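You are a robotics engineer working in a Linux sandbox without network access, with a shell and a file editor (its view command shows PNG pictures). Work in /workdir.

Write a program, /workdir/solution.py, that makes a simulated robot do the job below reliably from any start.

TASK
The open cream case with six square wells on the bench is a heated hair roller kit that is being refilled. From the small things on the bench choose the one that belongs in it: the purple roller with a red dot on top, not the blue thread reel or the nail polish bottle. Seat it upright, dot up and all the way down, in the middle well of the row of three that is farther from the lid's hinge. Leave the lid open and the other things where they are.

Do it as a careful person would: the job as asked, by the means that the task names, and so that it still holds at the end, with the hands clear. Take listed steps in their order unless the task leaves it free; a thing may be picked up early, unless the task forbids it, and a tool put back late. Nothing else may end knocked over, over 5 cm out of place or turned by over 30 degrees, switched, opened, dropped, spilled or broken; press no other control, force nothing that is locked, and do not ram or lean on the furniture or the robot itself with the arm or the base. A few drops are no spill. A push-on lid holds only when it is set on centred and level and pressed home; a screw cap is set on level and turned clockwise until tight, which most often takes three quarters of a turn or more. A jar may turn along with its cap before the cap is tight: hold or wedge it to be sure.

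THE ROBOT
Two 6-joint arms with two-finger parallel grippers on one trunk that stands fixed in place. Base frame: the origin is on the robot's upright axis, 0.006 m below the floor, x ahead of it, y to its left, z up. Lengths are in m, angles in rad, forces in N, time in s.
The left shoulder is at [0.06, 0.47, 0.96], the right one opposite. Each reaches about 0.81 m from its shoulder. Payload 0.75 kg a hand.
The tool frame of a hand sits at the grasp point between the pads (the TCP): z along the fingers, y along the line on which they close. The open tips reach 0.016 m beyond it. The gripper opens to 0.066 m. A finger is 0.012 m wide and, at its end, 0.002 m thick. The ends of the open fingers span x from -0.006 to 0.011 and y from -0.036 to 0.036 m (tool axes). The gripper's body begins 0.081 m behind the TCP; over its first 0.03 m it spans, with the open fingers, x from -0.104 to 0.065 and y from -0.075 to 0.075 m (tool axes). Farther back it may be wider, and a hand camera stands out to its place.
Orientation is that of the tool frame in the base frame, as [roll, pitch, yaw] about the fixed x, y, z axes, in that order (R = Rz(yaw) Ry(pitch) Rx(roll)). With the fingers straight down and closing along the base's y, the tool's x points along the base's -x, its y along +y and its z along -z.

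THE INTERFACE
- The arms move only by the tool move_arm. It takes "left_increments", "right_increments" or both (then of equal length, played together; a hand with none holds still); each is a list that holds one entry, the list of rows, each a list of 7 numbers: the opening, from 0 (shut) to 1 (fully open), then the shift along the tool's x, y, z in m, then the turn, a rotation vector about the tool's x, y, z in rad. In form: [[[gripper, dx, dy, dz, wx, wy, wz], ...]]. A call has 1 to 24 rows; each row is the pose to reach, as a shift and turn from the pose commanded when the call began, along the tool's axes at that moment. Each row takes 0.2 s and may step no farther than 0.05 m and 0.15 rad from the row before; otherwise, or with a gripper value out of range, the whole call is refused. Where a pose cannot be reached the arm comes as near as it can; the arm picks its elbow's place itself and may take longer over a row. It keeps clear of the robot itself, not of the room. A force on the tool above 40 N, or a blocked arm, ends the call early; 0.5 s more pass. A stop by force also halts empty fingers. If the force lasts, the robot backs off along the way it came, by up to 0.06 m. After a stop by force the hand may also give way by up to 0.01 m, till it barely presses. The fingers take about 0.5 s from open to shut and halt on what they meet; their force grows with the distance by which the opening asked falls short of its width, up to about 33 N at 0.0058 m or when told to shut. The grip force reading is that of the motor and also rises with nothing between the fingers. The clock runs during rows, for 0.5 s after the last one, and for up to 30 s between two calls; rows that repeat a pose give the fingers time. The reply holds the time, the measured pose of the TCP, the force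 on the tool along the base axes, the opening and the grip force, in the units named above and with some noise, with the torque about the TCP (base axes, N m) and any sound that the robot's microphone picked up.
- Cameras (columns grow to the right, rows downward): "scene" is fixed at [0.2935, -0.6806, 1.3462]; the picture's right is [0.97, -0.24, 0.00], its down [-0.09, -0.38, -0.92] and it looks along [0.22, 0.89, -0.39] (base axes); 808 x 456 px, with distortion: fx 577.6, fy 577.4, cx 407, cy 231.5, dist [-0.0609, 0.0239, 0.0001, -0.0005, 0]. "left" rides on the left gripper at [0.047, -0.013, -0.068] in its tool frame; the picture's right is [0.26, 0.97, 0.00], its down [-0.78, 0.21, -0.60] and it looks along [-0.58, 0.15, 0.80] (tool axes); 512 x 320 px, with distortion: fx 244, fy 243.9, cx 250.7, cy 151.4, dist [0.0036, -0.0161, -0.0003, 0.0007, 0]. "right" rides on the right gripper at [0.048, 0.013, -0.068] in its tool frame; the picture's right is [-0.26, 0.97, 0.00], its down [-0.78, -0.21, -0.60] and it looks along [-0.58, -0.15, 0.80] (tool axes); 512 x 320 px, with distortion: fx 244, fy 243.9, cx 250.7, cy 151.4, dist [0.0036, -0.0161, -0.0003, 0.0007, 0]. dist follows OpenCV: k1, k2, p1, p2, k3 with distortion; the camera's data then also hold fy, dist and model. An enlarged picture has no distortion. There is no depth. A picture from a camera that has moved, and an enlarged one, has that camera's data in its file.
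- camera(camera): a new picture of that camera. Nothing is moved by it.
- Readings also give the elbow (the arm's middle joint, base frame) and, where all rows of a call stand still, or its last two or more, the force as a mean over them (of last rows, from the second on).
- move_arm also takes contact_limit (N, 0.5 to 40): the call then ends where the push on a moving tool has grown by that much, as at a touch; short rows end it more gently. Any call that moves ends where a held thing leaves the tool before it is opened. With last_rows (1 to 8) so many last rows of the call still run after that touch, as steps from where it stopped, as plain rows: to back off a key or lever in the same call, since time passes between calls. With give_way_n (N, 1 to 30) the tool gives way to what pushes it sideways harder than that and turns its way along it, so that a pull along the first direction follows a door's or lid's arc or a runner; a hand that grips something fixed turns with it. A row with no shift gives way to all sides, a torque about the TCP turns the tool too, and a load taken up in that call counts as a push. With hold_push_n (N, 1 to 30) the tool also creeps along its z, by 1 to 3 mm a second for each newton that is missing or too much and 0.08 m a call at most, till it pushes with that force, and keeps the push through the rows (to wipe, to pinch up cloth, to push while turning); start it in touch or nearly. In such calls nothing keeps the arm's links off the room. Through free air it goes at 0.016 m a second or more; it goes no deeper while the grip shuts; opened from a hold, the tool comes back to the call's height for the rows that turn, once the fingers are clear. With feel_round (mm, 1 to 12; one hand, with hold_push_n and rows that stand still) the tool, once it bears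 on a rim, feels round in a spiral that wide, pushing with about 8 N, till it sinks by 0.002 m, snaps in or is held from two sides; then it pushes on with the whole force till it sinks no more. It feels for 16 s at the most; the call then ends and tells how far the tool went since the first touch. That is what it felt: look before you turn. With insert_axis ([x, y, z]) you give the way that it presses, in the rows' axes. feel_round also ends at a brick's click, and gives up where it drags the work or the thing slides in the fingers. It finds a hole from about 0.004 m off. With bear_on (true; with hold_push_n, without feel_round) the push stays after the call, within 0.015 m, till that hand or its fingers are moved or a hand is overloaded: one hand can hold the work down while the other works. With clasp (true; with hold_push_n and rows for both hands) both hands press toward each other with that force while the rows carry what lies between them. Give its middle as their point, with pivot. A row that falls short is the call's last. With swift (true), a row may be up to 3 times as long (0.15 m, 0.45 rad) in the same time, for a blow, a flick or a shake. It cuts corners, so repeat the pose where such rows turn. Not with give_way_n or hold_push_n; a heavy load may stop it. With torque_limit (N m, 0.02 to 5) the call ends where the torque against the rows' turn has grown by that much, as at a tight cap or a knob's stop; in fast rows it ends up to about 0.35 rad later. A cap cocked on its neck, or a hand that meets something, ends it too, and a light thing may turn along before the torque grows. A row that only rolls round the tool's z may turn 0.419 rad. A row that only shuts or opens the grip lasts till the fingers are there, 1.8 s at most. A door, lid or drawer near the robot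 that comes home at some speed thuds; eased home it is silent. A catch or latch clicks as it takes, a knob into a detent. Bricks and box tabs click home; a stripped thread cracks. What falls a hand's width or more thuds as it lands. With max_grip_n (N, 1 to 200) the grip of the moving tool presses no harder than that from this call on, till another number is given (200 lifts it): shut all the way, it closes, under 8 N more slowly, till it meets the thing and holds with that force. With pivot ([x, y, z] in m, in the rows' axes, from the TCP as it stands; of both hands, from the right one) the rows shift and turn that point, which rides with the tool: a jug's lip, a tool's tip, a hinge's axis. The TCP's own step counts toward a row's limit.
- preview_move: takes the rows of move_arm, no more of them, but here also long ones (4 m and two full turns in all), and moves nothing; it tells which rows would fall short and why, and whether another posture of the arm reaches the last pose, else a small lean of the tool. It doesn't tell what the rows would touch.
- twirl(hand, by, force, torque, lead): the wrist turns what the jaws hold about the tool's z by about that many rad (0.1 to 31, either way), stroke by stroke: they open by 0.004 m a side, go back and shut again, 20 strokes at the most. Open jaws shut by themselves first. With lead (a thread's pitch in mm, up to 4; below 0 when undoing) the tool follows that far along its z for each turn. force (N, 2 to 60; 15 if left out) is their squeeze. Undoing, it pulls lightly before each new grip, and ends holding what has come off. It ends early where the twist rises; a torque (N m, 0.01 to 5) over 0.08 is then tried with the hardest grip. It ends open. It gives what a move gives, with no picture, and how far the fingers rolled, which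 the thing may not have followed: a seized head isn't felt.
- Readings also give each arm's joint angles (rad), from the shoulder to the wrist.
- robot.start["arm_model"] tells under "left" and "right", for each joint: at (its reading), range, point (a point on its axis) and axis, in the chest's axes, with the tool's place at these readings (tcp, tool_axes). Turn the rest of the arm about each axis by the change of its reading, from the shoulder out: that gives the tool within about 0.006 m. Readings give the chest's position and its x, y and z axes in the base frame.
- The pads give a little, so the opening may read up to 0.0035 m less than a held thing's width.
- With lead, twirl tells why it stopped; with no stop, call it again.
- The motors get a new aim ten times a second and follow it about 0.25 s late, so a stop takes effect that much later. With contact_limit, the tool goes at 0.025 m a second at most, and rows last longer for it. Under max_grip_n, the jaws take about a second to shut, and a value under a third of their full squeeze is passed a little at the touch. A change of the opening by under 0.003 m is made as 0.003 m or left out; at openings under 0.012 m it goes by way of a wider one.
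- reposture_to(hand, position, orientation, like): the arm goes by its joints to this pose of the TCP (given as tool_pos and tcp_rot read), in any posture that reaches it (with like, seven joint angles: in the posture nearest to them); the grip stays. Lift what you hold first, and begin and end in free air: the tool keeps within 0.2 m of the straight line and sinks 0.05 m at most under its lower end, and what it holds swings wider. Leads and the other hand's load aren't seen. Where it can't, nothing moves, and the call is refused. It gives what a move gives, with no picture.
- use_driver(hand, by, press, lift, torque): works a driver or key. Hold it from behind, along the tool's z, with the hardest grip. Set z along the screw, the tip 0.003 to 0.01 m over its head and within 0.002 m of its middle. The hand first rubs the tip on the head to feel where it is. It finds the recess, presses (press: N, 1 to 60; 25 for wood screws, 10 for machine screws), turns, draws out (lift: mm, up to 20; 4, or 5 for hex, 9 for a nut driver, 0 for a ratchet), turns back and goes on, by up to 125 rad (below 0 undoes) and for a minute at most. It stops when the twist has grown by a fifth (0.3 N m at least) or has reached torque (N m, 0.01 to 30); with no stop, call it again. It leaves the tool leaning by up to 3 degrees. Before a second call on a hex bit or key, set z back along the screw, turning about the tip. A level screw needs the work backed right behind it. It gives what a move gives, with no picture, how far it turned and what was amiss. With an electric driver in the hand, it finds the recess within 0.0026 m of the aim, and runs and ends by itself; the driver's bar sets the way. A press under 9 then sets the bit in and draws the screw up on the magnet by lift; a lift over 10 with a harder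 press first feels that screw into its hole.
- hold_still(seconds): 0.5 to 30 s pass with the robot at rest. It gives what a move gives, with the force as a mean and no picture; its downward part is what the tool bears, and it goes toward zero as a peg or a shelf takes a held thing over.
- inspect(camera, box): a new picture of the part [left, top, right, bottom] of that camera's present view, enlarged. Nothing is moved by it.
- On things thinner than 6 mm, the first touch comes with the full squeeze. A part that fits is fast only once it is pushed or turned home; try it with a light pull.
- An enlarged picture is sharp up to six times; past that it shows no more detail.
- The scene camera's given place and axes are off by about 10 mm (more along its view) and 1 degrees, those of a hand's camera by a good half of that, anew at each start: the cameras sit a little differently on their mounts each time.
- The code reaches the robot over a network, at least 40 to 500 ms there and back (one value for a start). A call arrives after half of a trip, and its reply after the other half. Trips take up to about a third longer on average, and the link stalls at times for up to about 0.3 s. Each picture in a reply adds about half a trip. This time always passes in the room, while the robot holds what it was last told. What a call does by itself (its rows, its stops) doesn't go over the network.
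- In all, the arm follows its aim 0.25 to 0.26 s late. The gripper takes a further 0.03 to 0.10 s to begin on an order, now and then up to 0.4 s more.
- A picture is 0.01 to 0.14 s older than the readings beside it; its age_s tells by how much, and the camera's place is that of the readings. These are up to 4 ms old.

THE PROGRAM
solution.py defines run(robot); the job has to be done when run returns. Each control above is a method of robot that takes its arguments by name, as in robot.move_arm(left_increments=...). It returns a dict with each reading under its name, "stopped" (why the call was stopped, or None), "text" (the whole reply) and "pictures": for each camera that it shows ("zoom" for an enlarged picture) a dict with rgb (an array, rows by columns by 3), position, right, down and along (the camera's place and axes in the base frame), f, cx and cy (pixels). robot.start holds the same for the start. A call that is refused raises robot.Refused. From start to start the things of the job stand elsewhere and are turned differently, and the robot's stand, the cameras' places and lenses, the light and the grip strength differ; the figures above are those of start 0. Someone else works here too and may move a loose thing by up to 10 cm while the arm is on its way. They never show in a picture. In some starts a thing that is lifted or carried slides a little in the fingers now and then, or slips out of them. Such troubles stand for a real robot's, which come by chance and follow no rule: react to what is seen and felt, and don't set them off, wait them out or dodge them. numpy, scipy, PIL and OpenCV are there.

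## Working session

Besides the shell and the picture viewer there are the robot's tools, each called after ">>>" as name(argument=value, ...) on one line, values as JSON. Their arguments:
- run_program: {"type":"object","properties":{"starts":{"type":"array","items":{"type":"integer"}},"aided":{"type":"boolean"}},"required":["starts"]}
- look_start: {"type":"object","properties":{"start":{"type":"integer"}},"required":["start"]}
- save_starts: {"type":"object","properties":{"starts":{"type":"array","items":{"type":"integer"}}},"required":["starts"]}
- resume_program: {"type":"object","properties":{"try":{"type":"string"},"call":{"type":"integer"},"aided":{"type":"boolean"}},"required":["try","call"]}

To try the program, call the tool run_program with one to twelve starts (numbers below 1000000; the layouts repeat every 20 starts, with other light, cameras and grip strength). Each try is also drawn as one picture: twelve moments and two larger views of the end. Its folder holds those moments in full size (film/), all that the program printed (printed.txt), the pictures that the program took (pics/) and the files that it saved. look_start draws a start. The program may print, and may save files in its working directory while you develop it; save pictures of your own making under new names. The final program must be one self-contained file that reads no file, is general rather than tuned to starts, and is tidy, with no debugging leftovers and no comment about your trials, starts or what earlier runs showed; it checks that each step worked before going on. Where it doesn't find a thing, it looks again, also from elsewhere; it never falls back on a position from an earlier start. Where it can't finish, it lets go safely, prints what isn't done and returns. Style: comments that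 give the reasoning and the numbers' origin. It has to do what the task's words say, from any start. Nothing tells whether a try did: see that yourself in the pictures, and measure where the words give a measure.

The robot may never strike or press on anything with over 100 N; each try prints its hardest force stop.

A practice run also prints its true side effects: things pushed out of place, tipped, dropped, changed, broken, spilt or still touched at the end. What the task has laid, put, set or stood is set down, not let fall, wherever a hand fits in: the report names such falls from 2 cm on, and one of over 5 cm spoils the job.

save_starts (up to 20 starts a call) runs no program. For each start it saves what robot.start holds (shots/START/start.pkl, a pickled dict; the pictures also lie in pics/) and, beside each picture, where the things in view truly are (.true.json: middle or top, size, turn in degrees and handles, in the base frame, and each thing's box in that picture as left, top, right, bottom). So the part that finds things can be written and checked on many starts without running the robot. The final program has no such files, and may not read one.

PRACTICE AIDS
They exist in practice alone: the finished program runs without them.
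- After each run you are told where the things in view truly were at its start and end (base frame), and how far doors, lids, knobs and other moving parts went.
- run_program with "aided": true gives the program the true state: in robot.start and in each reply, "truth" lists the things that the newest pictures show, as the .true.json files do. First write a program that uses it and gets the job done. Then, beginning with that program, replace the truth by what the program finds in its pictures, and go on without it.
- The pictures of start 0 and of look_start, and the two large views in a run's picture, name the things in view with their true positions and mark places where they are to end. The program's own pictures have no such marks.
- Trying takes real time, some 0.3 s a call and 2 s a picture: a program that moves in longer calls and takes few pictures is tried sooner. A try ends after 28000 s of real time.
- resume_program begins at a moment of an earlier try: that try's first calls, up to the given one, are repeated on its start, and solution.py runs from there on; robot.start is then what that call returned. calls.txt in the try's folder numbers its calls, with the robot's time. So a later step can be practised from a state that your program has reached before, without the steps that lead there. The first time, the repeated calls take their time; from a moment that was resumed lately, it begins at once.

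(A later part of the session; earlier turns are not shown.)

```bash
cd /workdir && ls && cat build.sh && wc -l src/*.py && cat src/a_head.py src/b1_view.py src/b2_fingers.py
```

```text
build.sh
dev
pics
runs
shots
solution.py
src
start0
#!/bin/sh
cd /workdir; cat src/*.py > solution.py
[ "$1" = final ] || cat dev/trace.py >> solution.py
python -c "import solution"; rm -rf __pycache__
  126 src/a_head.py
  146 src/b1_view.py
   45 src/b2_fingers.py
  113 src/b3_case.py
  132 src/b4_roller.py
  188 src/c_arm.py
  289 src/d_plan.py
  433 src/e_job.py
 1472 total
"""Seat the purple hair roller in the front middle well of the heated roller case.

The scene camera gives the layout; the hand cameras give the fine positions. The
arms' readings are some millimetres and degrees off, so each fine move is worked
out within one picture: roller against fingertips, or roller against well. Where
the arm next to the case cannot reach the roller, the other arm first stands it
on a free spot between them.

Lengths are in m and angles in rad.
"""
from contextlib import suppress
from dataclasses import dataclass, field
from functools import lru_cache
from itertools import islice, product

import cv2
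import numpy as np
from scipy.optimize import least_squares
from scipy.spatial.transform import Rotation

UP = np.array([0.0, 0.0, 1.0])
DEG = np.pi / 180

# The shapes below were measured in enlarged pictures.
# Roller frame: origin in the middle of the foot, z toward the dot.
ROLLER_HEIGHT = 0.064
ROLLER_RADIUS = 0.021       # of the two flanges
ROLLER_WAIST = 0.0187       # mean radius of the ribbed body
FLANGE = 0.004              # thickness
DOT_RADIUS = 0.006
# Case frame: origin in the middle at the rim's height, x toward the hinge, z up.
CASE_HALF = np.array([0.070, 0.100])
CASE_HEIGHT = 0.058
RIM_WIDTH = 0.0105
RIM_ROUNDING = 0.0025
FOOT_ROUNDING = 0.008
STRIP_HALF = 0.0025         # the metal strips on the dividers, at x = 0 and y = +-STRIP_Y
STRIP_Y = 0.0297
WELL_DEPTH = 0.014
WELL = np.array([-0.031, 0.0, -WELL_DEPTH])     # floor of the middle well away from the hinge
FULL_OPENING = 0.066


class Trouble(Exception):
    """A step did not work; the text says which."""


class CaseLost(Trouble):
    """The case has to be looked for anew."""


class Blocked(Trouble):
    """An arm was stopped on its way."""


# ---------------------------------------------------------------- geometry

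def unit(v):
    return v / np.maximum(np.linalg.norm(v, axis=-1, keepdims=True), 1e-12)


def turn(rotvec):
    return cv2.Rodrigues(np.asarray(rotvec, float))[0]


def rotvec_of(rot):
    return Rotation.from_matrix(rot).as_rotvec()


def angle_between(a, b):
    return float(np.arctan2(np.linalg.norm(np.cross(a, b)), np.dot(a, b)))


def turn_onto(a, b):
    """The smallest rotation that takes direction a to direction b."""
    return turn(unit(np.cross(a, b)) * angle_between(a, b))


def bearing(v):
    return float(np.arctan2(v[1], v[0]))


@dataclass
class Pose:
    """A frame: its origin and its axes (the columns of rot) in a parent frame."""
    pos: np.ndarray
    rot: np.ndarray

    def __call__(self, points):
        return np.asarray(points) @ self.rot.T + self.pos

    def __matmul__(self, child):
        return Pose(self(child.pos), self.rot @ child.rot)

    @property
    def z(self):
        return self.rot[:, 2]

    def inverse(self):
        return Pose(-self.pos @ self.rot, self.rot.T)

    def shifted(self, by):
        return Pose(self.pos + by, self.rot)

    def turned(self, rotvec):
        """Turned about its own axes."""
        return Pose(self.pos, self.rot @ turn(rotvec))

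    def toward(self, goal, share):
        return Pose(self.pos + share * (goal.pos - self.pos),
                    turn(share * rotvec_of(goal.rot @ self.rot.T)) @ self.rot)

    def gap(self, other):
        """Distance and angle to another pose."""
        return (np.linalg.norm(other.pos - self.pos),
                np.linalg.norm(rotvec_of(other.rot @ self.rot.T)))


STILL = Pose(np.zeros(3), np.eye(3))


def hand_rot(heading, tilt):
    """Fingers leaning from straight down toward the heading; they close along a level line."""
    return turn(heading * UP) @ turn([0.0, np.pi - tilt, 0.0])


# ---------------------------------------------------------------- pictures

def blur(image, sigma):
    return cv2.GaussianBlur(image, (0, 0), sigma)


def sample(image, pixels):
    """The image's values at an array of (column, row) positions; zero outside it."""
    grid = pixels.reshape(-1, pixels.shape[-2], 2).astype(np.float32)
    values = cv2.remap(image, np.clip(grid, -9, 9999), None, cv2.INTER_LINEAR)
    return values.reshape(pixels.shape[:-1] + image.shape[2:])


class View:
    """One picture with its lens, the camera's pose as given, and the pixels that may be used."""

    def __init__(self, picture):
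        self.rgb = np.asarray(picture["rgb"], np.float32)
        self.pose = Pose(np.array(picture["position"], float),
                         turn(rotvec_of(np.array([picture[axis] for axis in ("right", "down", "along")]).T)))
        self.f = np.array([picture["f"], picture.get("fy", picture["f"])])
        self.centre = np.array([picture["cx"], picture["cy"]])
        self.dist = np.array(picture.get("dist", np.zeros(5)), float)
        # In logarithms a contrast is the same in light and shade; the 12 calms the grain in the dark.
        self.log = np.log(blur(self.rgb, 0.8) + 12)
        self.clear = np.zeros(self.rgb.shape[:2], np.float32)
        self.clear[2:-2, 2:-2] = 1

    def project(self, points):
        """Pixels of points in the camera's frame."""
        xy = points[..., :2] / np.maximum(points[..., 2:], 1e-3)
        x, y = xy[..., 0], xy[..., 1]
        r2 = np.minimum(x * x + y * y, 2.0)     # the lens model only holds within the picture
        k1, k2, p1, p2, k3 = self.dist
        radial = 1 + r2 * (k1 + r2 * (k2 + r2 * k3))
        return np.stack([x * radial + 2 * p1 * x * y + p2 * (r2 + 2 * x * x),
                         y * radial + 2 * p2 * x * y + p1 * (r2 + 2 * y * y)], -1) * self.f + self.centre

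    def ray(self, pixel):
        """The direction of a pixel in the camera's frame."""
        xy = (np.asarray(pixel) - self.centre) / self.f
        for _ in range(4):
            xy = xy + (pixel - self.project(np.r_[xy, 1])) / self.f
        return unit(np.r_[xy, 1])

    def covered_by(self, pose, solids):
        """Mask of the pixels that a thing's convex parts cover."""
        mask = np.zeros(self.clear.shape, np.uint8)
        for points in solids:
            pixels = np.clip(self.project(pose(points)), -9999, 9999).round().astype(np.int32)
            cv2.fillConvexPoly(mask, cv2.convexHull(pixels), 1)
        return mask

    def hide(self, pose, solids):
        """Leave a thing, with a margin for blur, out of what is looked for from now on."""
        margin = cv2.getStructuringElement(cv2.MORPH_ELLIPSE, (9, 9))
        self.clear = self.clear * (1 - cv2.dilate(self.covered_by(pose, solids), margin))

    def edge_pixels(self, points, outward):
        """Pixels of edge points, and unit steps across the edges there."""
        pixels = self.project(points)
        # The edge runs square to the line of sight and to its outward direction.
        along = unit(self.project(points + 1e-4 * unit(np.cross(points, outward))) - pixels)
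        return pixels, np.stack([along[..., 1], -along[..., 0]], -1)


def edge_points(start, end, count, outward, eye):
    """Points spread over a straight edge, each with the way across it as seen from `eye`."""
    start, end = np.array(start, float), np.array(end, float)
    points = start + (np.arange(count)[:, None] + 0.5) / count * (end - start)
    across = unit(np.cross(end - start, start - eye))
    return np.hstack([points, np.tile(across * np.sign(across @ outward), (count, 1))])


@dataclass
class Fit:
    pose: Pose      # in the camera's frame
    share: float    # of the outline in view that lies on edges in the picture
    seen: float     # share of the outline that is in view

    def merit(self):
        return self.share * self.seen ** 0.3


def fit_outline(view, shape, pose, slack, reaches, expected=None):
    """Pull a shape's outline onto the edges in a picture.

    Each round looks for the strongest edge within `reach` pixels across the outline and
    moves the shape by robust least squares. `slack` (shift, turn) is how far the pose
    may well be from the `expected` one; it settles what the picture leaves open.
    """
    expected = expected or pose
    stiffness = np.diag(np.repeat(1 / np.square(slack), 3))
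    for reach in reaches:
        outline = shape.outline(pose.inverse().pos)
        points = pose(outline[:, :3])
        pixels, across = view.edge_pixels(points, outline[:, 3:6] @ pose.rot.T)
        steps = np.arange(-reach - 1, reach + 1.1, 0.5)
        lines = pixels + steps[:, None, None] * across
        usable = (sample(shape.clear, lines) > 0.99).T
        strength = shape.strength(lines - across, lines + across, outline).T * usable
        peak = 2 + np.argmax((strength * np.exp(-0.5 * (steps / (0.7 * reach)) ** 2))[:, 2:-2], axis=1)
        before, best, after = (strength[np.arange(len(peak)), peak + k] for k in (-2, 0, 2))
        bend = np.maximum(2 * best - before - after, 1e-6)
        miss = steps[peak] + np.clip(0.5 * (after - before) / bend, -1, 1)
        weight = np.clip(best - 0.5, 0, 1) * (best >= 0.95 * np.maximum(before, after))

        middle = pose(shape.MIDDLE)
        pull = np.c_[across, -np.sum(across * points[:, :2], axis=1) / points[:, 2]] * view.f[0] / points[:, 2:]
        jacobian = np.hstack([pull, np.cross(points - middle, pull)])
        strayed = np.r_[middle - expected(shape.MIDDLE), rotvec_of(pose.rot @ expected.rot.T)]
        change = np.zeros(6)
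        for spread in np.linspace(reach, 0.25 * reach + 0.4, 5):
            trust = weight / (1 + ((miss - jacobian @ change) / spread) ** 2) ** 2
            # Neighbouring edge points err together, so each counts as good to 2 pixels only.
            weighted = jacobian.T * trust / 4
            change = np.linalg.solve(weighted @ jacobian + stiffness, weighted @ miss - stiffness @ strayed)
        rot = turn(change[3:]) @ pose.rot
        pose = Pose(middle + change[:3] - rot @ shape.MIDDLE, rot)
    in_view = usable[:, len(steps) // 2]
    on_edge = weight * (np.abs(miss - jacobian @ change) < 0.5 * reach + 0.5)
    return Fit(pose, on_edge[in_view].sum() / max(in_view.sum(), 1), in_view.mean())


def best_shifts(view, shape, pose, span, step, count):
    """Of all shifts of a pose on a grid, the few distinct ones whose outline meets most edges."""
    ticks = np.arange(-span, span + step / 2, step)
    shifts = np.stack(np.meshgrid(ticks, ticks, ticks), -1).reshape(-1, 3)
    shifts = shifts[np.linalg.norm(shifts, axis=1) <= 1.1 * span].astype(np.float32)
    outline = shape.outline(pose.inverse().pos)[::2]
    points = pose(outline[:, :3])
    _, across = view.edge_pixels(points, outline[:, 3:6] @ pose.rot.T)
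    # An edge may lie half a grid step off, so the two probes stand that far to each side.
    probe = across * np.maximum(0.6 * step * view.f[0] / points[:, 2:], 1)
    pixels = view.project(points.astype(np.float32) + shifts[:, None])
    usable = np.minimum(sample(shape.clear, pixels - probe), sample(shape.clear, pixels + probe)) > 0.99
    strength = shape.strength(pixels - probe, pixels + probe, outline)
    score = np.where(usable, strength / (strength + 3), 0.25).mean(axis=1)
    poses = []
    for _ in range(count):
        shift = shifts[np.argmax(score)]
        score[np.linalg.norm(shifts - shift, axis=1) < 2.5 * step] = -1
        poses.append(pose.shifted(shift))
    return poses


class Fingers:
    """The black fingers as their own hand's camera sees them, in the tool frame."""

    MIDDLE = np.array([0.0, 0.0, 0.016])
    # A finger's outline, with y counted from its pad: knuckle and tip on the camera's side,
    # then tip and knuckle on the far side.
    CORNERS = np.array([[0.0193, 0.0169, -0.0250], [0.0106, 0.0004, 0.0160],
                        [0.0007, 0.0000, 0.0151], [-0.0128, 0.0034, -0.0250]])

    def __init__(self, view, opening):
        self.corners = self.CORNERS + [0, opening / 2, 0]
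        self.clear = view.clear
        self.grey = blur(view.rgb.mean(axis=2), 0.8)

    def outline(self, eye):
        edges = []
        for sign in (1, -1):
            a, b, c, d = self.corners * [1, sign, 1]
            edges += [edge_points(b, b + 0.7 * (a - b), 24, (0, sign, 1), eye),
                      edge_points(b, c, 10, (0, 0, 1), eye),
                      edge_points(c, c + 0.9 * (d - c), 24, (-1, -sign, 0), eye)]
        return np.vstack(edges)

    def strength(self, inside, outside, outline):
        """Edges count from dark to light, and the more the blacker the dark side is."""
        dark = sample(self.grey, inside)
        deep = sample(self.grey, inside + 3 * unit(inside - outside))
        return np.maximum(sample(self.grey, outside) - dark, 0) / (3 + (deep / 12) ** 2)

    def solids(self):
        """Convex parts that hold each finger, out to its thick base."""
        a, b, c, d = self.corners
        base = [(x, y, z) for x in (-0.027, 0.027) for y in (d[1], a[1] + 0.002) for z in (-0.033, -0.05)]
        blade = np.array([a, b, c, d, (a[0], d[1], a[2]), (d[0], a[1], d[2]), (b[0], c[1], b[2])])
        return [part * [1, sign, 1] for part in (blade, np.vstack([base, blade[[0, 3, 4, 5]]])) for sign in (1, -1)]


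def find_tool(view, tool, opening):
    """Fit of the tool in a hand camera's frame. The camera may sit 25 mm off its given place."""
    fingers = Fingers(view, opening)
    fits = [fit_outline(view, fingers, start, (0.02, 1 * DEG), (10, 6, 4, 2, 2))
            for start in best_shifts(view, fingers, tool, 0.027, 0.003, 2)]
    return max(fits, key=lambda fit: fit.share)
```

```bash
cd /workdir && cat src/b3_case.py src/b4_roller.py
```

```text
class Case:
    """The edges of the cream case that stand out in a picture, in the case frame."""

    MIDDLE = np.zeros(3)

    def __init__(self, view):
        self.log, self.clear = view.log, view.clear

    @staticmethod
    def outline(eye):
        """The last column tells the kind of edge: 0 outer contour, 1 the rim's inner edge, 2 strip."""
        def edge(kind, middle, half, outward, rounding=0.0):
            points = edge_points(middle - half, middle + half, int(np.linalg.norm(half) / 0.003), outward, eye)
            points[:, :3] += rounding * points[:, 3:]
            return np.c_[points, np.full(len(points), kind)]

        edges = []
        for axis in (0, 1):
            length = np.eye(3)[1 - axis] * (CASE_HALF[1 - axis] - RIM_WIDTH)
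            for out in (np.eye(3)[axis], -np.eye(3)[axis]):
                wall, inner = CASE_HALF[axis] * out, (CASE_HALF[axis] - RIM_WIDTH) * out
                if (eye - wall) @ out > 0:      # a wall that is seen ends at its foot, the others at the rim
                    foot = wall - CASE_HEIGHT * UP + FOOT_ROUNDING * (UP - out)
                    edges.append(edge(0, foot, length, out - UP, FOOT_ROUNDING))
                else:
                    edges.append(edge(0, wall - RIM_ROUNDING * (out + UP), length, out + UP, RIM_ROUNDING))
                if (eye - inner) @ out > 0:
                    edges.append(edge(1, inner + RIM_ROUNDING * (out - UP), length, UP - out, RIM_ROUNDING))
                else:                           # light turns to shade just below the rounding
                    edges.append(edge(1, inner - 0.004 * UP, length, -out))
                for strip in ((0,), (-STRIP_Y, STRIP_Y))[axis]:
                    edges.append(edge(2, (strip + STRIP_HALF) * out, length, out))
        return np.vstack(edges)

    def strength(self, inside, outside, outline):
        """Cream is bluer than wood and the rim lighter than the wells; the strips are bluer still, dark or glinting."""
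        red, green, blue = np.moveaxis(sample(self.log, inside) - sample(self.log, outside), -1, 0)
        kinds = [1.5 * blue - 0.7 * red, green,
                 np.minimum(np.abs(red) - 0.3 * red, 0.05 + 5 * (blue - red)) + 1.5 * (blue - red)]
        return np.maximum(np.choose(outline[:, 6].astype(int), kinds), 0) / 0.06

    def lid_shade(self, view, pose):
        """How dark the picture is where the smoky lid would stand."""
        pixels = view.project(pose([(CASE_HALF[0], y, z) for y in np.linspace(-0.08, 0.08, 9)
                                    for z in (0.02, 0.035, 0.05)]))
        return -np.average(sample(self.log, pixels).mean(axis=1), weights=sample(self.clear, pixels) + 1e-6)


def fit_case(view, expected, slack):
    """Fit of the case near the pose expected in the camera's frame; `slack` as in fit_outline."""
    def likelihood(fit):
        return fit.merit() - 0.01 * np.sum(np.square(np.divide(fit.pose.gap(expected), slack)))

    def best_of(poses):
        return max((fit_outline(view, case, pose, slack, (10, 8, 6, 4, 3, 2, 2), expected) for pose in poses),
                   key=likelihood)

    case = Case(view)
    starts = [expected] + best_shifts(view, case, expected, 2 * slack[0], slack[0] / 4, 4)
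    fit = best_of(starts + [starts[1].turned(sign * slack[1] * axis) for axis in np.eye(3) for sign in (1, -1)])
    for _ in range(2):      # a strip's one edge may have been taken for its other
        fit = best_of(fit.pose @ STILL.shifted(2 * STRIP_HALF * np.array([x, y, 0]))
                      for x, y in product((0, 1, -1), repeat=2))
    return fit


def search_case(view):
    """Fit of the case anywhere in a picture.

    The picture is laid flat at each likely height and matched with the pattern of the
    light rim and the dark strips in each direction; the best matches are then fitted.
    """
    def detail(image):
        return blur(image, 0.8) - blur(image, 3)

    cell = 0.004
    offsets = np.stack(np.meshgrid(*[np.arange(-125, 126) * cell] * 2, 0), -1)[:, :, 0]
    patterns = {}
    for yaw in np.arange(0, 180, 6) * DEG:
        x, y, _ = np.moveaxis(np.abs(offsets[90:-90, 90:-90] @ turn(yaw * UP)), -1, 0)
        inset = np.minimum(CASE_HALF[0] - x, CASE_HALF[1] - y)
        shade = (inset > RIM_WIDTH) * (1 + (np.minimum(x, np.abs(y - STRIP_Y)) < 1.5 * cell))
        patterns[yaw] = detail(np.dstack([-shade, inset > 0]).astype(np.float32))
    red, _, blue = np.moveaxis(view.log, -1, 0)
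    matches = []
    for drop in np.geomspace(0.14, 0.45, 20):
        places = view.pose.pos - drop * UP + offsets
        pixels = view.project(view.pose.inverse()(places))
        usable = cv2.erode(sample(view.clear, pixels), np.ones((7, 7)))
        flat = [np.tanh(detail(sample(image, pixels)) / 0.06) * usable for image in (red, blue - red)]
        for yaw, pattern in patterns.items():
            scores = sum(cv2.filter2D(flat[k], -1, pattern[..., k]) for k in (0, 1))
            _, score, _, (column, row) = cv2.minMaxLoc(scores)
            matches.append((score, view.pose.inverse() @ Pose(places[row, column], turn(yaw * UP))))
    matches.sort(key=lambda match: -match[0])

    def best_of(poses):
        return max((fit_outline(view, case, pose, (0.04, 6 * DEG), (8, 6, 5, 4, 3, 2, 2)) for pose in poses),
                   key=Fit.merit)

    case = Case(view)
    fit = best_of(pose for _, pose in matches[:20])
    for _ in range(2):      # a fit may have caught the wrong edges: try it tipped, nearer or farther, and one well on
        pose = fit.pose
        fit = best_of([pose] + [other for sign in (1, -1) for other in (
            *(pose.turned(sign * 6 * DEG * axis) for axis in np.eye(3)),
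            *(pose.shifted(sign * share * pose.pos) for share in (0.06, 0.14)),
            *(pose.shifted(sign * by * pose.rot[:, axis]) for axis in (0, 1) for by in (0.015, 2 * STRIP_Y)))])
    fit.pose = max((fit.pose, fit.pose.turned(np.pi * UP)),
                   key=lambda pose: case.lid_shade(view, pose))
    return fit


def circle(radius, z, count):
    angles = np.arange(count) * 2 * np.pi / count
    return np.c_[radius * np.cos(angles), radius * np.sin(angles), np.full(count, z)]


class Roller:
    """The purple roller's silhouette, in the roller frame."""

    MIDDLE = ROLLER_HEIGHT / 2 * UP
    # Radius, lower end and upper end of its three cylinders.
    PARTS = [(ROLLER_RADIUS, 0, FLANGE), (ROLLER_WAIST, FLANGE, ROLLER_HEIGHT - FLANGE),
             (ROLLER_RADIUS, ROLLER_HEIGHT - FLANGE, ROLLER_HEIGHT)]
    SOLIDS = [np.vstack([circle(radius, z, 24) for z in ends]) for radius, *ends in PARTS]

    def __init__(self, view):
        self.clear = view.clear
        self.green = blur(view.rgb[..., 1], 0.8)
        self.magenta = view.log @ np.float32([1, -2, 1])

    @classmethod
    def placed(cls, middle, axis):
        """The pose of a roller with this middle and this direction from foot to dot."""
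        rot = turn(bearing(axis) * UP) @ turn([0.0, angle_between(UP, axis), 0.0])
        return Pose(middle - rot @ cls.MIDDLE, rot)

    @classmethod
    def lowest(cls, pose):
        return pose(np.vstack(cls.SOLIDS))[:, 2].min()

    def outline(self, eye):
        """Of the flanges' circles and the parts' flanks, the points that have nothing behind or before them."""
        flank = np.arccos(min(ROLLER_WAIST / np.linalg.norm(eye[:2]), 1))
        edges = []
        for radius, low, high in self.PARTS:
            for angle in bearing(eye) + np.array([flank, -flank]):
                out = np.array([np.cos(angle), np.sin(angle), 0])
                edges.append(edge_points(radius * out + low * UP, radius * out + high * UP,
                                         round((high - low) / 0.002), out, eye))
        rims = np.vstack([circle(radius, z, 60) for radius, *ends in self.PARTS[::2] for z in ends])
        across = unit(np.cross(np.cross(UP, rims), rims - eye))
        edges = np.vstack(edges + [np.c_[rims, across], np.c_[rims, -across]])
        rays = edges[:, :3] + 2e-4 * edges[:, 3:] - eye
        nearest = -rays[:, :2] @ eye[:2] / np.sum(rays[:, :2] ** 2, axis=1)
        free = np.ones(len(edges), bool)
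        for radius, *ends in self.PARTS:
            first, last = np.sort((np.array(ends)[:, None] - eye[2]) / (rays[:, 2] + 1e-12), axis=0)
            free &= np.linalg.norm(eye[:2] + np.clip(nearest, first, last)[:, None] * rays[:, :2], axis=1) > radius
        return edges[free]

    def strength(self, inside, outside, outline):
        """Edges count from dark to light, where only the dark side is magenta."""
        deeper = 2 * unit(inside - outside)
        within, beyond = sample(self.magenta, inside + deeper), sample(self.magenta, outside - deeper)
        purple = np.clip(np.minimum(within, 0.25 - beyond) / 0.15, 0, 1)
        return purple * np.maximum(sample(self.green, outside) - sample(self.green, inside), 0) / 5


def fit_roller(view, expected, slack, span=0.0):
    """Fit of the roller near the pose expected in the camera's frame, searching `span` around it."""
    roller = Roller(view)
    # The ribs make the flanks wavy by nearly a millimetre, so the reach stays above that.
    pixels_per_mm = view.f[0] / 1000 / max(expected(roller.MIDDLE)[2], 0.05)
    reaches = np.maximum(np.array([12, 9, 6, 4, 3, 2, 1.5, 1.5]) * pixels_per_mm, 2).round()
    starts = [expected] + (best_shifts(view, roller, expected, span, span / 6, 2) if span else [])
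    fits = [fit_outline(view, roller, start, slack, reaches) for start in starts]
    for fit in fits:    # a good outline must be filled with purple as well
        inside = view.covered_by(fit.pose, roller.SOLIDS) * view.clear > 0
        fit.share *= np.sum(roller.magenta[inside] > 0) / max(inside.sum(), 1)
    return max(fits, key=Fit.merit)


def dot_sense(view, pose):
    """How well the picture bears out the roller's sense: 1 yes, -1 reversed, 0 if no end shows well."""
    eye = pose.inverse().pos
    top = eye[2] > ROLLER_HEIGHT / 2
    dot, ring = (view.project(pose(circle(radius, top * ROLLER_HEIGHT, 12)))
                 for radius in (DOT_RADIUS / 3, 2.3 * DOT_RADIUS))
    if abs(unit(eye - Roller.MIDDLE)[2]) < 0.45 or sample(view.clear, dot).min() < 0.99:
        return 0
    red_dot, red_ring = (np.median(sample(view.log[..., 0], pixels)) for pixels in (dot, ring))
    return 1 if (red_dot > red_ring + 0.2) == top else -1     # the dot has nearly twice the face's red


def search_roller(view, middle):
    """Fit of a roller, standing or lying, seen roughly toward a point over the bench; None if there is none."""
    to_camera = view.pose.pos - middle
    on_case = middle + (CASE_HEIGHT - WELL_DEPTH / 2) / to_camera[2] * to_camera
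    fits = [fit_roller(view, view.pose.inverse() @ Roller.placed(place, axis), (0.05, 20 * DEG), 0.03)
            for place in (middle, on_case) for axis in (UP, *circle(1, 0, 12)[:6])]
    fit = max(fits, key=Fit.merit)
    return fit if fit.share > 0.55 and fit.seen > 0.7 else None


def spot_things(view, case):
    """The small things in a picture, by colour and size: name -> (place on the bench, wholly in view)."""
    red, green, blue = np.moveaxis(blur(view.log, 1), -1, 0)
    red, blue = red - green, blue - green
    # Wood, cream and the fingers all have red + blue below zero, whatever the light.
    tints = {"roller": (blue > 0.05) & (red > 0.1) & (red < 0.62),
             "reel": (blue > 0.1) & (blue > red + 0.1),
             "bottle": (blue > -0.05) & (red > 0.62)}
    coloured = ((red + blue > 0.25) | tints["reel"]) & (view.clear > 0)
    _, labels, stats, centres = cv2.connectedComponentsWithStats(coloured.astype(np.uint8))
    fringe = cv2.erode(view.clear, np.ones((7, 7))) == 0
    bench = case.pos[2] - CASE_HEIGHT
    sightings = []
    for k in np.flatnonzero(stats[:, cv2.CC_STAT_AREA] >= 12)[1:]:
        ray = view.ray(centres[k])
        way = view.pose.rot @ ray
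        distance = (bench + 0.022 - view.pose.pos[2]) / min(way[2], -1e-3)
        patch = labels == k
        pixel_area = (1000 * distance / view.f[0]) ** 2 * ray[2] ** 3
        total = pixel_area * patch.sum()
        area = {name: pixel_area * tint[patch].sum() for name, tint in tints.items()}
        # In square millimetres the roller shows 1400 to 3000, the reel's thread and the polish under 800.
        if area["roller"] < 600 and area["reel"] > max(35, 0.2 * total):
            name = "reel"
        else:
            name = "roller" if area["roller"] > min(250, 0.5 * total) else "bottle"
        # What shows of a thing lies before or behind its axis.
        place = view.pose.pos + distance * way - 0.022 * UP + {
            "roller": -0.011, "reel": 0.015, "bottle": 0.007}[name] * unit(way * [1, 1, 0])
        if area[name] < 35 or total > (9000 if name == "roller" else 1000) or np.linalg.norm(place - case.pos) > 0.55:
            continue
        # Things on the bench have warm, light colours round them; those in the room behind it mostly not.
        around = (cv2.dilate(patch.astype(np.uint8), np.ones((19, 19))) > patch) & (view.clear > 0)
        warm, light = np.median((red - blue)[around]), np.median(green[around]) - np.median(green[patch])
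        if name == "roller" or (warm > 0.2 and light > 0.3):
            sightings.append((area[name], name, place, not fringe[patch].any()))
    return {name: (place, whole) for _, name, place, whole in sorted(sightings, key=lambda seen: seen[0])}
```

```bash
cd /workdir && cat src/c_arm.py src/d_plan.py
```

```text
# ---------------------------------------------------------------- arms

ARM_LENGTH = 0.606      # from shoulder to wrist, by the arm model
# The straighter the arm is, the larger a force its friction feigns; at the second
# figure that alone comes to 35 of the 40 N that stop it.
EASY_STRETCH, MAX_STRETCH = 0.555, 0.586
# With the hand in line with the forearm two joints share an axis, and the arm stalls.
LEAST_BEND = 0.16


class Arm:
    """One arm: its kinematics, its last readings, and moves that allow for joint friction."""

    # A joint rests this far behind its command, on the side that it came from (from the
    # readings after reversals). At the shoulder that makes 30 mm of dead travel at the tool.
    LAG = np.array([0.0026, 0.022, 0.009, 0.002, 0.004, 0.003])

    def __init__(self, robot, side):
        self.robot, self.side = robot, side
        model = robot.start["arm_model"][side]
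        chest = Pose(np.array(robot.start["chest position"]), np.array(robot.start["chest axes"]).T)
        self.real = [j for j, axis in enumerate(model["axis"]) if np.any(axis)]
        self.zero = np.array(model["at"])[self.real]
        self.limits = np.array(model["range"])[self.real]
        self.points = chest(np.array(model["point"])[self.real])
        self.axes = unit(np.array(model["axis"])[self.real] @ chest.rot.T)
        self.tool = chest @ Pose(np.array(model["tcp"]), turn(rotvec_of(np.array(model["tool_axes"]).T)))
        self.shoulder = self.points[1]
        self.offsets = np.zeros(6)      # true joint angles less their readings, as the pictures show them
        self.hand_length = np.linalg.norm(self.tool.pos - self.points[4])
        self.asked_opening = FULL_OPENING
        self.read(robot.start)
        self.aim = self.joints + self.LAG * [0, 1, 0, 0, 0, 0]      # the joints' command
        self.mount = Fit(STILL, 0.0, 0.0)   # the tool in its camera's frame
        self.view_of(robot.start["pictures"][side])

    @property
    def camera(self):
        return self.pose @ self.mount.pose.inverse()

    def view_of(self, picture):
        """A picture of the hand's camera, placed by way of the fingers in it and with them masked."""
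        view = View(picture)
        if self.mount.share < 0.9 and self.opening > FULL_OPENING - 0.002:
            given = view.pose.inverse() @ self.reading
            self.mount = max(self.mount, find_tool(view, given, self.opening), key=Fit.merit)
        view.pose = self.camera
        view.hide(self.mount.pose, Fingers(view, self.opening).solids())
        return view

    def look(self):
        return self.view_of(self.robot.camera(camera=self.side)["pictures"][self.side])

    def calibrate(self, offsets):
        change, self.offsets = offsets - self.offsets, offsets
        self.joints, self.aim = self.joints + change, self.aim + change
        self.pose = self.tool_at(self.joints)

    def read(self, reply):
        self.reading = Pose(np.array(reply[self.side + "_tool_pos"]),
                            Rotation.from_euler("xyz", reply[self.side + "_tcp_rot"]).as_matrix())
        # The pose is read more finely than the joints, so they are derived from it.
        self.joints = self.solve(self.reading, np.array(reply[self.side + "_joint angles"])[self.real]) + self.offsets
        self.pose = self.tool_at(self.joints)
        self.opening = reply[self.side + "_opening"]

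    def tool_at(self, joints):
        return self.forward(joints)[0]

    def forward(self, joints):
        """The tool's pose and Jacobian at these joint angles."""
        link, axes, points = STILL, [], []
        for angle, point, axis in zip(joints - self.zero, self.points, self.axes):
            rot = turn(angle * axis)
            axes.append(link.rot @ axis)
            points.append(link(point))
            link = link @ Pose(point - rot @ point, rot)
        tool = link @ self.tool
        return tool, np.hstack([np.cross(axes, tool.pos - points), axes]).T

    def solve(self, goal, joints):
        """Joint angles near the given ones that bring the tool to the goal, or close to it."""
        for _ in range(30):
            tool, jacobian = self.forward(joints)
            error = np.r_[goal.pos - tool.pos, rotvec_of(goal.rot @ tool.rot.T)]
            if np.abs(error).max() < 2e-5:
                break
            step = np.linalg.solve(jacobian.T @ jacobian + 1e-5 * np.eye(6), jacobian.T @ error)
            joints = joints + step * min(1.0, 0.3 / np.abs(step).max())
        return joints

    def to_wrist(self, pose):
        """From the shoulder to the wrist, with the tool at this pose."""
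        return pose.pos - self.hand_length * pose.z - self.shoulder

    def stretch(self, pose):
        return np.linalg.norm(self.to_wrist(pose))

    def bend(self, pose):
        """How far the hand is read to point down from the forearm, which is as long as the upper arm."""
        wrist = self.to_wrist(pose)
        sideways = unit(np.cross(UP, wrist))
        forearm = turn(np.arccos(min(np.linalg.norm(wrist) / ARM_LENGTH, 1)) * sideways) @ unit(wrist)
        return np.arctan2(np.cross(sideways, forearm) @ pose.z, forearm @ pose.z) - self.offsets[4]

    def within_reach(self, pose):
        """The pose, tipped down if the wrist would be too straight and drawn in if the arm would be."""
        for _ in range(4):
            inward = unit((self.shoulder - pose.pos) * [1, 1, 0])
            pose = Pose(pose.pos + max(self.stretch(pose) - MAX_STRETCH, 0) * inward,
                        turn(0.6 * max(LEAST_BEND - self.bend(pose), 0) * np.cross(inward, UP)) @ pose.rot)
        return pose

    def can_roll_to(self, pose):
        """Whether the joints stay in range as the hand turns from pointing down to this pose."""
        start = Pose(pose.pos - self.hand_length * (pose.z + UP), hand_rot(self.heading_to(pose.pos), 0.0))
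        if start.gap(pose)[1] < 100 * DEG:
            return True
        joints = self.zero
        for share in np.linspace(0, 1, 7):
            rot = start.toward(pose, share).rot
            joints = self.solve(Pose(pose.pos + self.hand_length * (rot[:, 2] - pose.z), rot), joints)
        low, high = self.limits.T + self.offsets
        return bool(np.all((joints > low + 0.15) & (joints < high - 0.15)))

    def heading_to(self, point):
        return bearing(point - self.shoulder)

    def send(self, steps):
        """Play poses given in the frame of the present command."""
        rows = [[self.asked_opening / FULL_OPENING, *map(float, step.pos), *map(float, rotvec_of(step.rot))]
                for step in steps]
        reply = self.robot.move_arm(**{self.side + "_increments": [rows]})
        self.read(reply)
        if reply["stopped"]:
            self.aim = self.joints      # a stop makes the measured pose the commanded one
            if "left the tool" in reply["stopped"]:
                raise Trouble("the roller slipped out of the fingers")
            raise Blocked(f"the {self.side} arm {reply['stopped']}")

    def holds(self):
        """Shut on the roller, the opening reads 39 to 42 mm."""
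        return self.asked_opening == 0 and 0.033 < self.opening < 0.047

    def grip(self, opening):
        self.asked_opening = opening
        self.send([STILL])

    def lag(self, pose, sense):
        """The joints' lag when moving in this sense. Lifting, the shoulder's grows with its lever."""
        lag = np.sign(sense) * self.LAG
        lag[1] -= (sense[1] < 0) * 0.08 * (self.stretch(pose) - 0.55)
        return lag

    def move(self, *goals, step=0.025):
        """Go straight from goal to goal, `step` a row, leading each joint by its lag."""
        path = [self.pose]
        for goal in goals:
            distance, angle = path[-1].gap(goal)
            count = int(max(distance / step, angle / (4 * step))) + 1
            path += [path[-1].toward(goal, (k + 1) / count) for k in range(count)]
        path.insert(-1, path[-2].toward(path[-1], 0.7))     # ease in, so that the arm does not swing on

        joints, run = self.joints, np.zeros(6)
        lag = np.clip(self.aim - joints, -self.LAG - 0.02, self.LAG + 0.02)     # more than LAG while it presses
        aims = [joints + lag]
        for pose in map(self.within_reach, path[1:]):
            change = self.solve(pose, joints) - joints
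            joints = joints + change
            run = np.where(run * change < 0, 0.0, run) + change     # travel since the last reversal
            lag = np.where(np.abs(run) > 0.001, self.lag(pose, run), lag)
            # Taking up the lag may make a row longer than the 0.05 m and 0.15 rad allowed.
            distance, angle = self.tool_at(aims[-1]).gap(self.tool_at(joints + lag))
            count = int(max(distance / 0.042, angle / 0.135)) + 1
            aims += list(np.linspace(aims[-1], joints + lag, count + 1)[1:])

        commands = [self.tool_at(aim - self.offsets) for aim in aims]
        for first in range(0, len(commands) - 1, 24):
            origin = commands[first].inverse()
            batch = commands[first + 1:first + 25]
            self.send([origin @ command for command in batch])
            if self.reading.gap(batch[-1])[0] > 0.05:      # twice what the lag can come to
                self.aim = self.joints
                raise Blocked(f"the {self.side} arm fell short")
        # Rows count from a command that is never told. Where a joint has run, its lag is a second clue to it.
        self.aim = aims[-1] + 0.5 * (np.abs(run) > 0.004) * np.clip(self.joints + lag - aims[-1], -0.01, 0.01)


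# ---------------------------------------------------------------- planning

PAD = np.array([0.002, 0.0, 0.006])     # middle of the pads in the tool frame
APPROACH = 0.06     # a grasp starts this far back along the fingers: the tips are then above the roller
CLEAR = 0.11        # and this far back they are above all small things


@lru_cache
def hand_points(side, opening):
    """Points on the edges of the hand's parts, in the tool frame."""
    def block(front, back):
        """A block from one rectangle (x0, x1, y0, y1, z) to another."""
        points = []
        for x0, x1, y0, y1, z in np.linspace(front, back, int(abs(front[4] - back[4]) / 0.012) + 2):
            points += [(x, y, z) for x in np.linspace(x0, x1, int((x1 - x0) / 0.02) + 2)
                       for y in np.linspace(y0, y1, int((y1 - y0) / 0.02) + 2)]
        return np.array(points)

    y = opening / 2
    knuckle = (-0.026, 0.026, y + 0.003, y + 0.026, -0.038)
    finger = np.vstack([block((-0.003, 0.011, y, y + 0.003, 0.016), knuckle),
                        block(knuckle, (-0.020, 0.020, y + 0.003, y + 0.026, -0.068))])
    rail = block((-0.020, 0.020, -0.075, 0.075, -0.068), (-0.028, 0.028, -0.075, 0.075, -0.090))
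    camera = block((0.042, 0.064, 0.003, 0.026, -0.066), (0.042, 0.064, 0.003, 0.026, -0.089))
    bracket = block((-0.110, -0.070, -0.022, 0.022, -0.081), (-0.118, -0.070, -0.022, 0.022, -0.115))
    wrist = block((-0.025, 0.025, -0.025, 0.025, -0.150), (-0.030, 0.030, -0.030, 0.030, -0.160))
    mirror = np.array([1, -1, 1])
    return np.vstack([finger, finger * mirror, rail, camera * mirror if side == "left" else camera,
                      bracket, wrist])


def box_distance(points, low, high):
    """Distance of points from a box, negative inside."""
    beyond = np.maximum(np.subtract(low, points), np.subtract(points, high))
    return np.linalg.norm(np.maximum(beyond, 0), axis=-1) + np.minimum(beyond.max(axis=-1), 0)


@dataclass
class Layout:
    """What stands on the bench: the case, and the feet of the other small things by name."""
    case: Pose
    others: dict
    failed_grasps: list = field(default_factory=list)
    blocked_grasps: list = field(default_factory=list)

    # Radius and height of the upright cylinders that make up each small thing.
    SHAPES = {"reel": [(0.015, 0.040)], "bottle": [(0.018, 0.034), (0.008, 0.066)]}

    @property
    def bench(self):
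        return self.case.pos[2] - CASE_HEIGHT

    def gaps(self, points):
        """How near any of the points comes to each thing on the bench."""
        local = self.case.inverse()(points)
        x, y = CASE_HALF
        gaps = {"case": box_distance(local, (-x - 0.01, -y, -CASE_HEIGHT), (x, y, 0)).min(),    # with its switch
                "lid": box_distance(local, (x - 0.01, -y, -0.02), (x + 0.1, y, 0.15)).min(),
                # The bench to the left of the case belongs to the tall shoe polisher.
                "polisher": box_distance(local, (0.02 - x, y + 0.075, -CASE_HEIGHT), (1, 1, 0.18)).min()}
        for name, foot in self.others.items():
            around = np.c_[np.linalg.norm(points[:, :2] - foot[:2], axis=1), points[:, 2] - self.bench]
            gaps[name] = min(box_distance(around, (-1, -1), shape).min() for shape in self.SHAPES[name])
        return gaps

    def clearance(self, points):
        """How near any of the points comes to anything on the bench, or to the bench, which may be grazed."""
        return min(points[:, 2].min() - self.bench + 0.006, *self.gaps(points).values())


def backed_off(pose, distance):
    """The pose drawn back and up, steeply enough that a flat hand rises too."""
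    return pose.shifted(distance * unit(0.3 * UP - pose.z))


def upright(foot):
    return STILL.shifted(foot)


def stands(roller):
    return angle_between(roller.z, UP) < 10 * DEG


def easy_pose(arm, toward, reach, height):
    """The hand pointing down, in its arm's plane, `reach` from the shoulder toward a point."""
    heading = arm.heading_to(toward)
    place = arm.shoulder[:2] + reach * np.array([np.cos(heading), np.sin(heading)])
    return Pose(np.r_[place, height], hand_rot(heading, 12 * DEG))


def viewing_pose(arm, layout, target, distance, swing):
    """A pose at least `distance` short of the target that shows it just beyond the fingertips.

    Near and steep views come first. The hand stays above the small things and below
    whatever hangs over the bench.
    """
    points = hand_points(arm.side, FULL_OPENING)
    sight = arm.mount.pose.inverse().z
    for back, tilt in sorted(product(range(12), range(1, 8)), key=sum):
        rot = hand_rot(arm.heading_to(target) + swing, tilt * 5 * DEG)
        pose = Pose(target - (distance + 0.03 * back) * rot @ sight, rot)
        if (arm.stretch(pose) < EASY_STRETCH and 0.12 < pose.pos[2] - layout.bench < 0.215
                and layout.clearance(pose(points)) > 0.04):
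            return pose
    return None


@dataclass
class Grasp:
    """A hand's pose round the roller, and what it costs. Costs are squares of how far from ideal it is."""
    pose: Pose
    opening: float  # of the fingers on their way in and out
    cost: float

    def count_like(self, poses, distance, angle):
        return sum(np.all(np.less(self.pose.gap(pose), (distance, angle))) for pose in poses)


def grasps(roller, heading, tilt, height, cost=0.0):
    """Wide and narrow grasps `height` above the roller's foot; heading and tilt count in its frame."""
    rot = hand_rot(heading, tilt)
    pose = roller @ Pose(height * UP - rot @ PAD, rot)
    return [Grasp(pose, FULL_OPENING, cost), Grasp(pose, 0.056, cost + 0.7), Grasp(pose, 0.050, cost + 5)]


def posture_cost(arm, pose):
    """Best is a hand that points down and outward, unrolled, in the plane of a bent arm."""
    heading = arm.heading_to(pose.pos)
    outward, sideways = np.array([[np.cos(heading), np.sin(heading), 0], [-np.sin(heading), np.cos(heading), 0]])
    if pose.z[2] > -0.2 or pose.z @ outward < -0.4:
        return np.inf
    stretch = arm.stretch(pose.shifted(0.025 * UP))
    if stretch > MAX_STRETCH or (bend := arm.bend(pose)) < 0:
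        return np.inf
    return ((pose.z @ sideways / 0.3) ** 2 + 1.5 * (1 - pose.rot[:, 1] @ sideways)
            + (max(stretch - EASY_STRETCH, 0) / 0.012) ** 2 + (max(LEAST_BEND + 0.05 - bend, 0) / 0.05) ** 2)


def clearance_cost(arm, layout, grasp):
    """Grows as the hand, on its way in, comes within 25 mm of anything; under 4 mm is a last resort."""
    points = hand_points(arm.side, grasp.opening)
    gap = layout.clearance(np.vstack([backed_off(grasp.pose, back)(points) for back in (0, 0.02, 0.04, 0.07, CLEAR)]))
    return np.inf if gap < 0 else (max(0.025 - gap, 0) / 0.007) ** 2 + 100 * (gap < 0.004)


def best_grasp(arm, layout, options):
    """The cheapest of these grasps for this arm; its cost is infinite if none will do."""
    for grasp in options:
        grasp.cost += posture_cost(arm, grasp.pose)
    best = Grasp(STILL, FULL_OPENING, np.inf)
    for grasp in sorted(options, key=lambda option: option.cost):
        if grasp.cost >= best.cost:
            break
        grasp.cost += clearance_cost(arm, layout, grasp)
        # A grasp may fail once by chance; from the second time on, others are preferred.
        grasp.cost += 10 * max(grasp.count_like(layout.failed_grasps, 0.02, 15 * DEG) - 1, 0)
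        grasp.cost += 100 * grasp.count_like(layout.blocked_grasps, 0.05, 30 * DEG)
        if grasp.cost < best.cost and arm.can_roll_to(grasp.pose):
            best = grasp
    return best


# Choices with their costs. Tilted by about 30 degrees, the hand's camera sees the well past
# the roller. Much less brings the hand to the open lid, much more takes the case out of view.
SEATING_TILTS = {25: 0.0, 30: 0.0, 35: 0.0, 40: 0.3, 45: 1.2, 50: 4.0}
# Higher leaves less room to slide; the low ones are for getting it out of a corner.
GRIP_HEIGHTS = {0.038: 0.0, 0.046: 0.7, 0.054: 4.0, 0.028: 4.0, 0.018: 6.0, 0.008: 10.0}


def hold_cost(degrees, height):
    return ((abs(degrees) - 30) / 20) ** 2 + GRIP_HEIGHTS[height]


def overflight_cost(layout, start, end):
    """Grows as a roller carried from start to end passes over things that it could drop on."""
    track = np.linspace(start, end, 20)
    track[:, 2] = layout.bench + 0.035
    return sum((6 if name in layout.others else 3) * np.clip(1 - gap / 0.035, 0, 1)
               for name, gap in layout.gaps(track).items())


def free_spots(seater, layout, middle):
    """Free places on the bench, each with the cost of going on from there to the well.

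    The bench top is convex, so any place between things that stand on it is on it too.
    """
    corners = layout.case([(sx * CASE_HALF[0], sy * CASE_HALF[1], 0) for sx in (-1, 1) for sy in (-1, 1)])
    known = np.vstack([corners, middle, *layout.others.values()])[:, :2]
    hull = cv2.convexHull(known.astype(np.float32))
    spots = []
    for x, y in product(*(np.arange(min(values), max(values), 0.018) for values in known.T)):
        spot = np.array([x, y, layout.bench])
        room = layout.clearance(np.array([spot + 0.05 * UP])) - ROLLER_RADIUS
        if cv2.pointPolygonTest(hull, (x, y), True) > -0.01 and room > 0.02:
            heading = seater.heading_to(spot)
            options = [grasp for swing, tilt, height in product((-20, 0, 20), SEATING_TILTS, (0.038, 0.046))
                       for grasp in grasps(upright(spot), heading + swing * DEG, tilt * DEG, height,
                                           hold_cost(tilt, height) + SEATING_TILTS[tilt])]
            onward = min(best_grasp(seater, layout, options).cost, 25)
            legs = [(middle, spot), (spot, layout.case(WELL))]
            way = sum(overflight_cost(layout, *leg) + np.linalg.norm(leg[1] - leg[0]) / 0.05 for leg in legs)
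            spots.append((spot, onward + way))
    return spots


@dataclass
class Transfer:
    """One trip of the roller in one hand: into the well, or else to a better place on the bench."""
    arm: Arm
    take: Grasp
    put: Grasp
    seats: bool

    @property
    def cost(self):
        return self.take.cost + self.put.cost


def bench_grasps(arm, spots, tilt, height, leans):
    """Ways to put down a roller held like this, leaning by any of these angles."""
    options = []
    for (spot, cost), lean, swing in product(spots, leans, np.arange(-180, 180, 20) * DEG):
        if np.sin(tilt - lean) * np.cos(swing) < -0.4:
            continue
        rot = turn((arm.heading_to(spot) + swing) * UP) @ turn([0.0, lean, 0.0])
        middle = spot + (ROLLER_HEIGHT / 2 * np.cos(lean) + ROLLER_RADIUS * abs(np.sin(lean))) * UP
        if abs(lean) > 45 * DEG:    # laid with its foot away from the shoulder, it is easiest to stand up next
            cost += 60 + 25 * np.sign(lean) * np.cos(swing)
        options += grasps(Pose(middle - rot @ Roller.MIDDLE, rot), 0.0, tilt, height, cost + 3 + 3 * (lean != 0))
    return options


def plan_transfer(arm, seater, layout, roller, spots):
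    """This arm's cheapest next step with the roller, or None.

    A roller that does not stand is stood up. It tips only beyond 33 degrees, so it may be
    let go leaning by 15. If even that is out of reach, it is laid down the other way round.
    """
    takes = []
    for degrees in range(10, 76, 5) if stands(roller) else range(-140, 141, 10):
        for height in GRIP_HEIGHTS:
            options = [grasp for heading in np.arange(0, 360, 10) * DEG
                       for grasp in grasps(roller, heading, degrees * DEG, height, hold_cost(degrees, height))]
            takes.append((best_grasp(arm, layout, options), degrees, height))

    well = layout.case(WELL)
    best, least = None, np.inf
    for take, degrees, height in sorted(takes, key=lambda entry: entry[0].cost):
        tilt = degrees * DEG
        ways = []
        if arm is seater and degrees in SEATING_TILTS:
            ways.append((True, grasps(upright(well), arm.heading_to(well), tilt, height, SEATING_TILTS[degrees])))
        leans = np.sign(tilt) * np.array([0] if stands(roller) else [0, 15, 90]) * DEG
        promising = [(spot, cost) for spot, cost in spots if take.cost + cost + 3 < least]
        ways.append((False, bench_grasps(arm, promising, tilt, height, leans)))
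        for seats, options in ways:
            put = best_grasp(arm, layout, [grasp for grasp in options if take.cost + grasp.cost < least])
            if take.cost + put.cost < least:
                best, least = Transfer(arm, take, put, seats), take.cost + put.cost
    return best


def carry_route(layout, points, start, end, least_lift):
    """Waypoints from above `start` to above `end` for the hand and its load (`points`).

    It is the cheapest chain of places on a grid across the straight way. Going round things
    is preferred to going over them: close to the bare bench, a load can do least harm.
    """
    sideways = unit(np.cross(UP, end.pos - start.pos))
    level = max(start.pos[2], end.pos[2]) + least_lift
    grid = np.array([detour * sideways + lift * UP
                     for detour in np.arange(-6, 7) * 0.015 for lift in np.arange(6) * 0.015])
    steps = (np.linalg.norm(grid[:, None] - grid, axis=2) / 0.025) ** 4
    stages = np.linspace(0, 1, int(start.gap(end)[0] / 0.018) + 2)
    costs, routes = np.zeros(len(grid)), [[]] * len(grid)
    for share in stages:
        straight = start.toward(end, share)
        poses = [straight.shifted(offset + (level - straight.pos[2]) * UP) for offset in grid]
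        routes = [routes[before] + [pose] for before, pose in zip(np.argmin(costs + steps, axis=1), poses)]
        costs = np.min(costs + steps, axis=1) + grid[:, 2] / 0.03
        for k, pose in enumerate(poses):
            costs[k] += overflight_cost(layout, pose(PAD), pose(PAD)) / 2
            # On the move the arm strays by up to 13 mm.
            costs[k] += (max(0.017 - layout.clearance(pose(points)), 0) / 0.002) ** 2
        if share in (0, 1):
            costs[np.any(grid[:, :2], axis=1)] = np.inf
    return routes[np.argmin(costs)]
```

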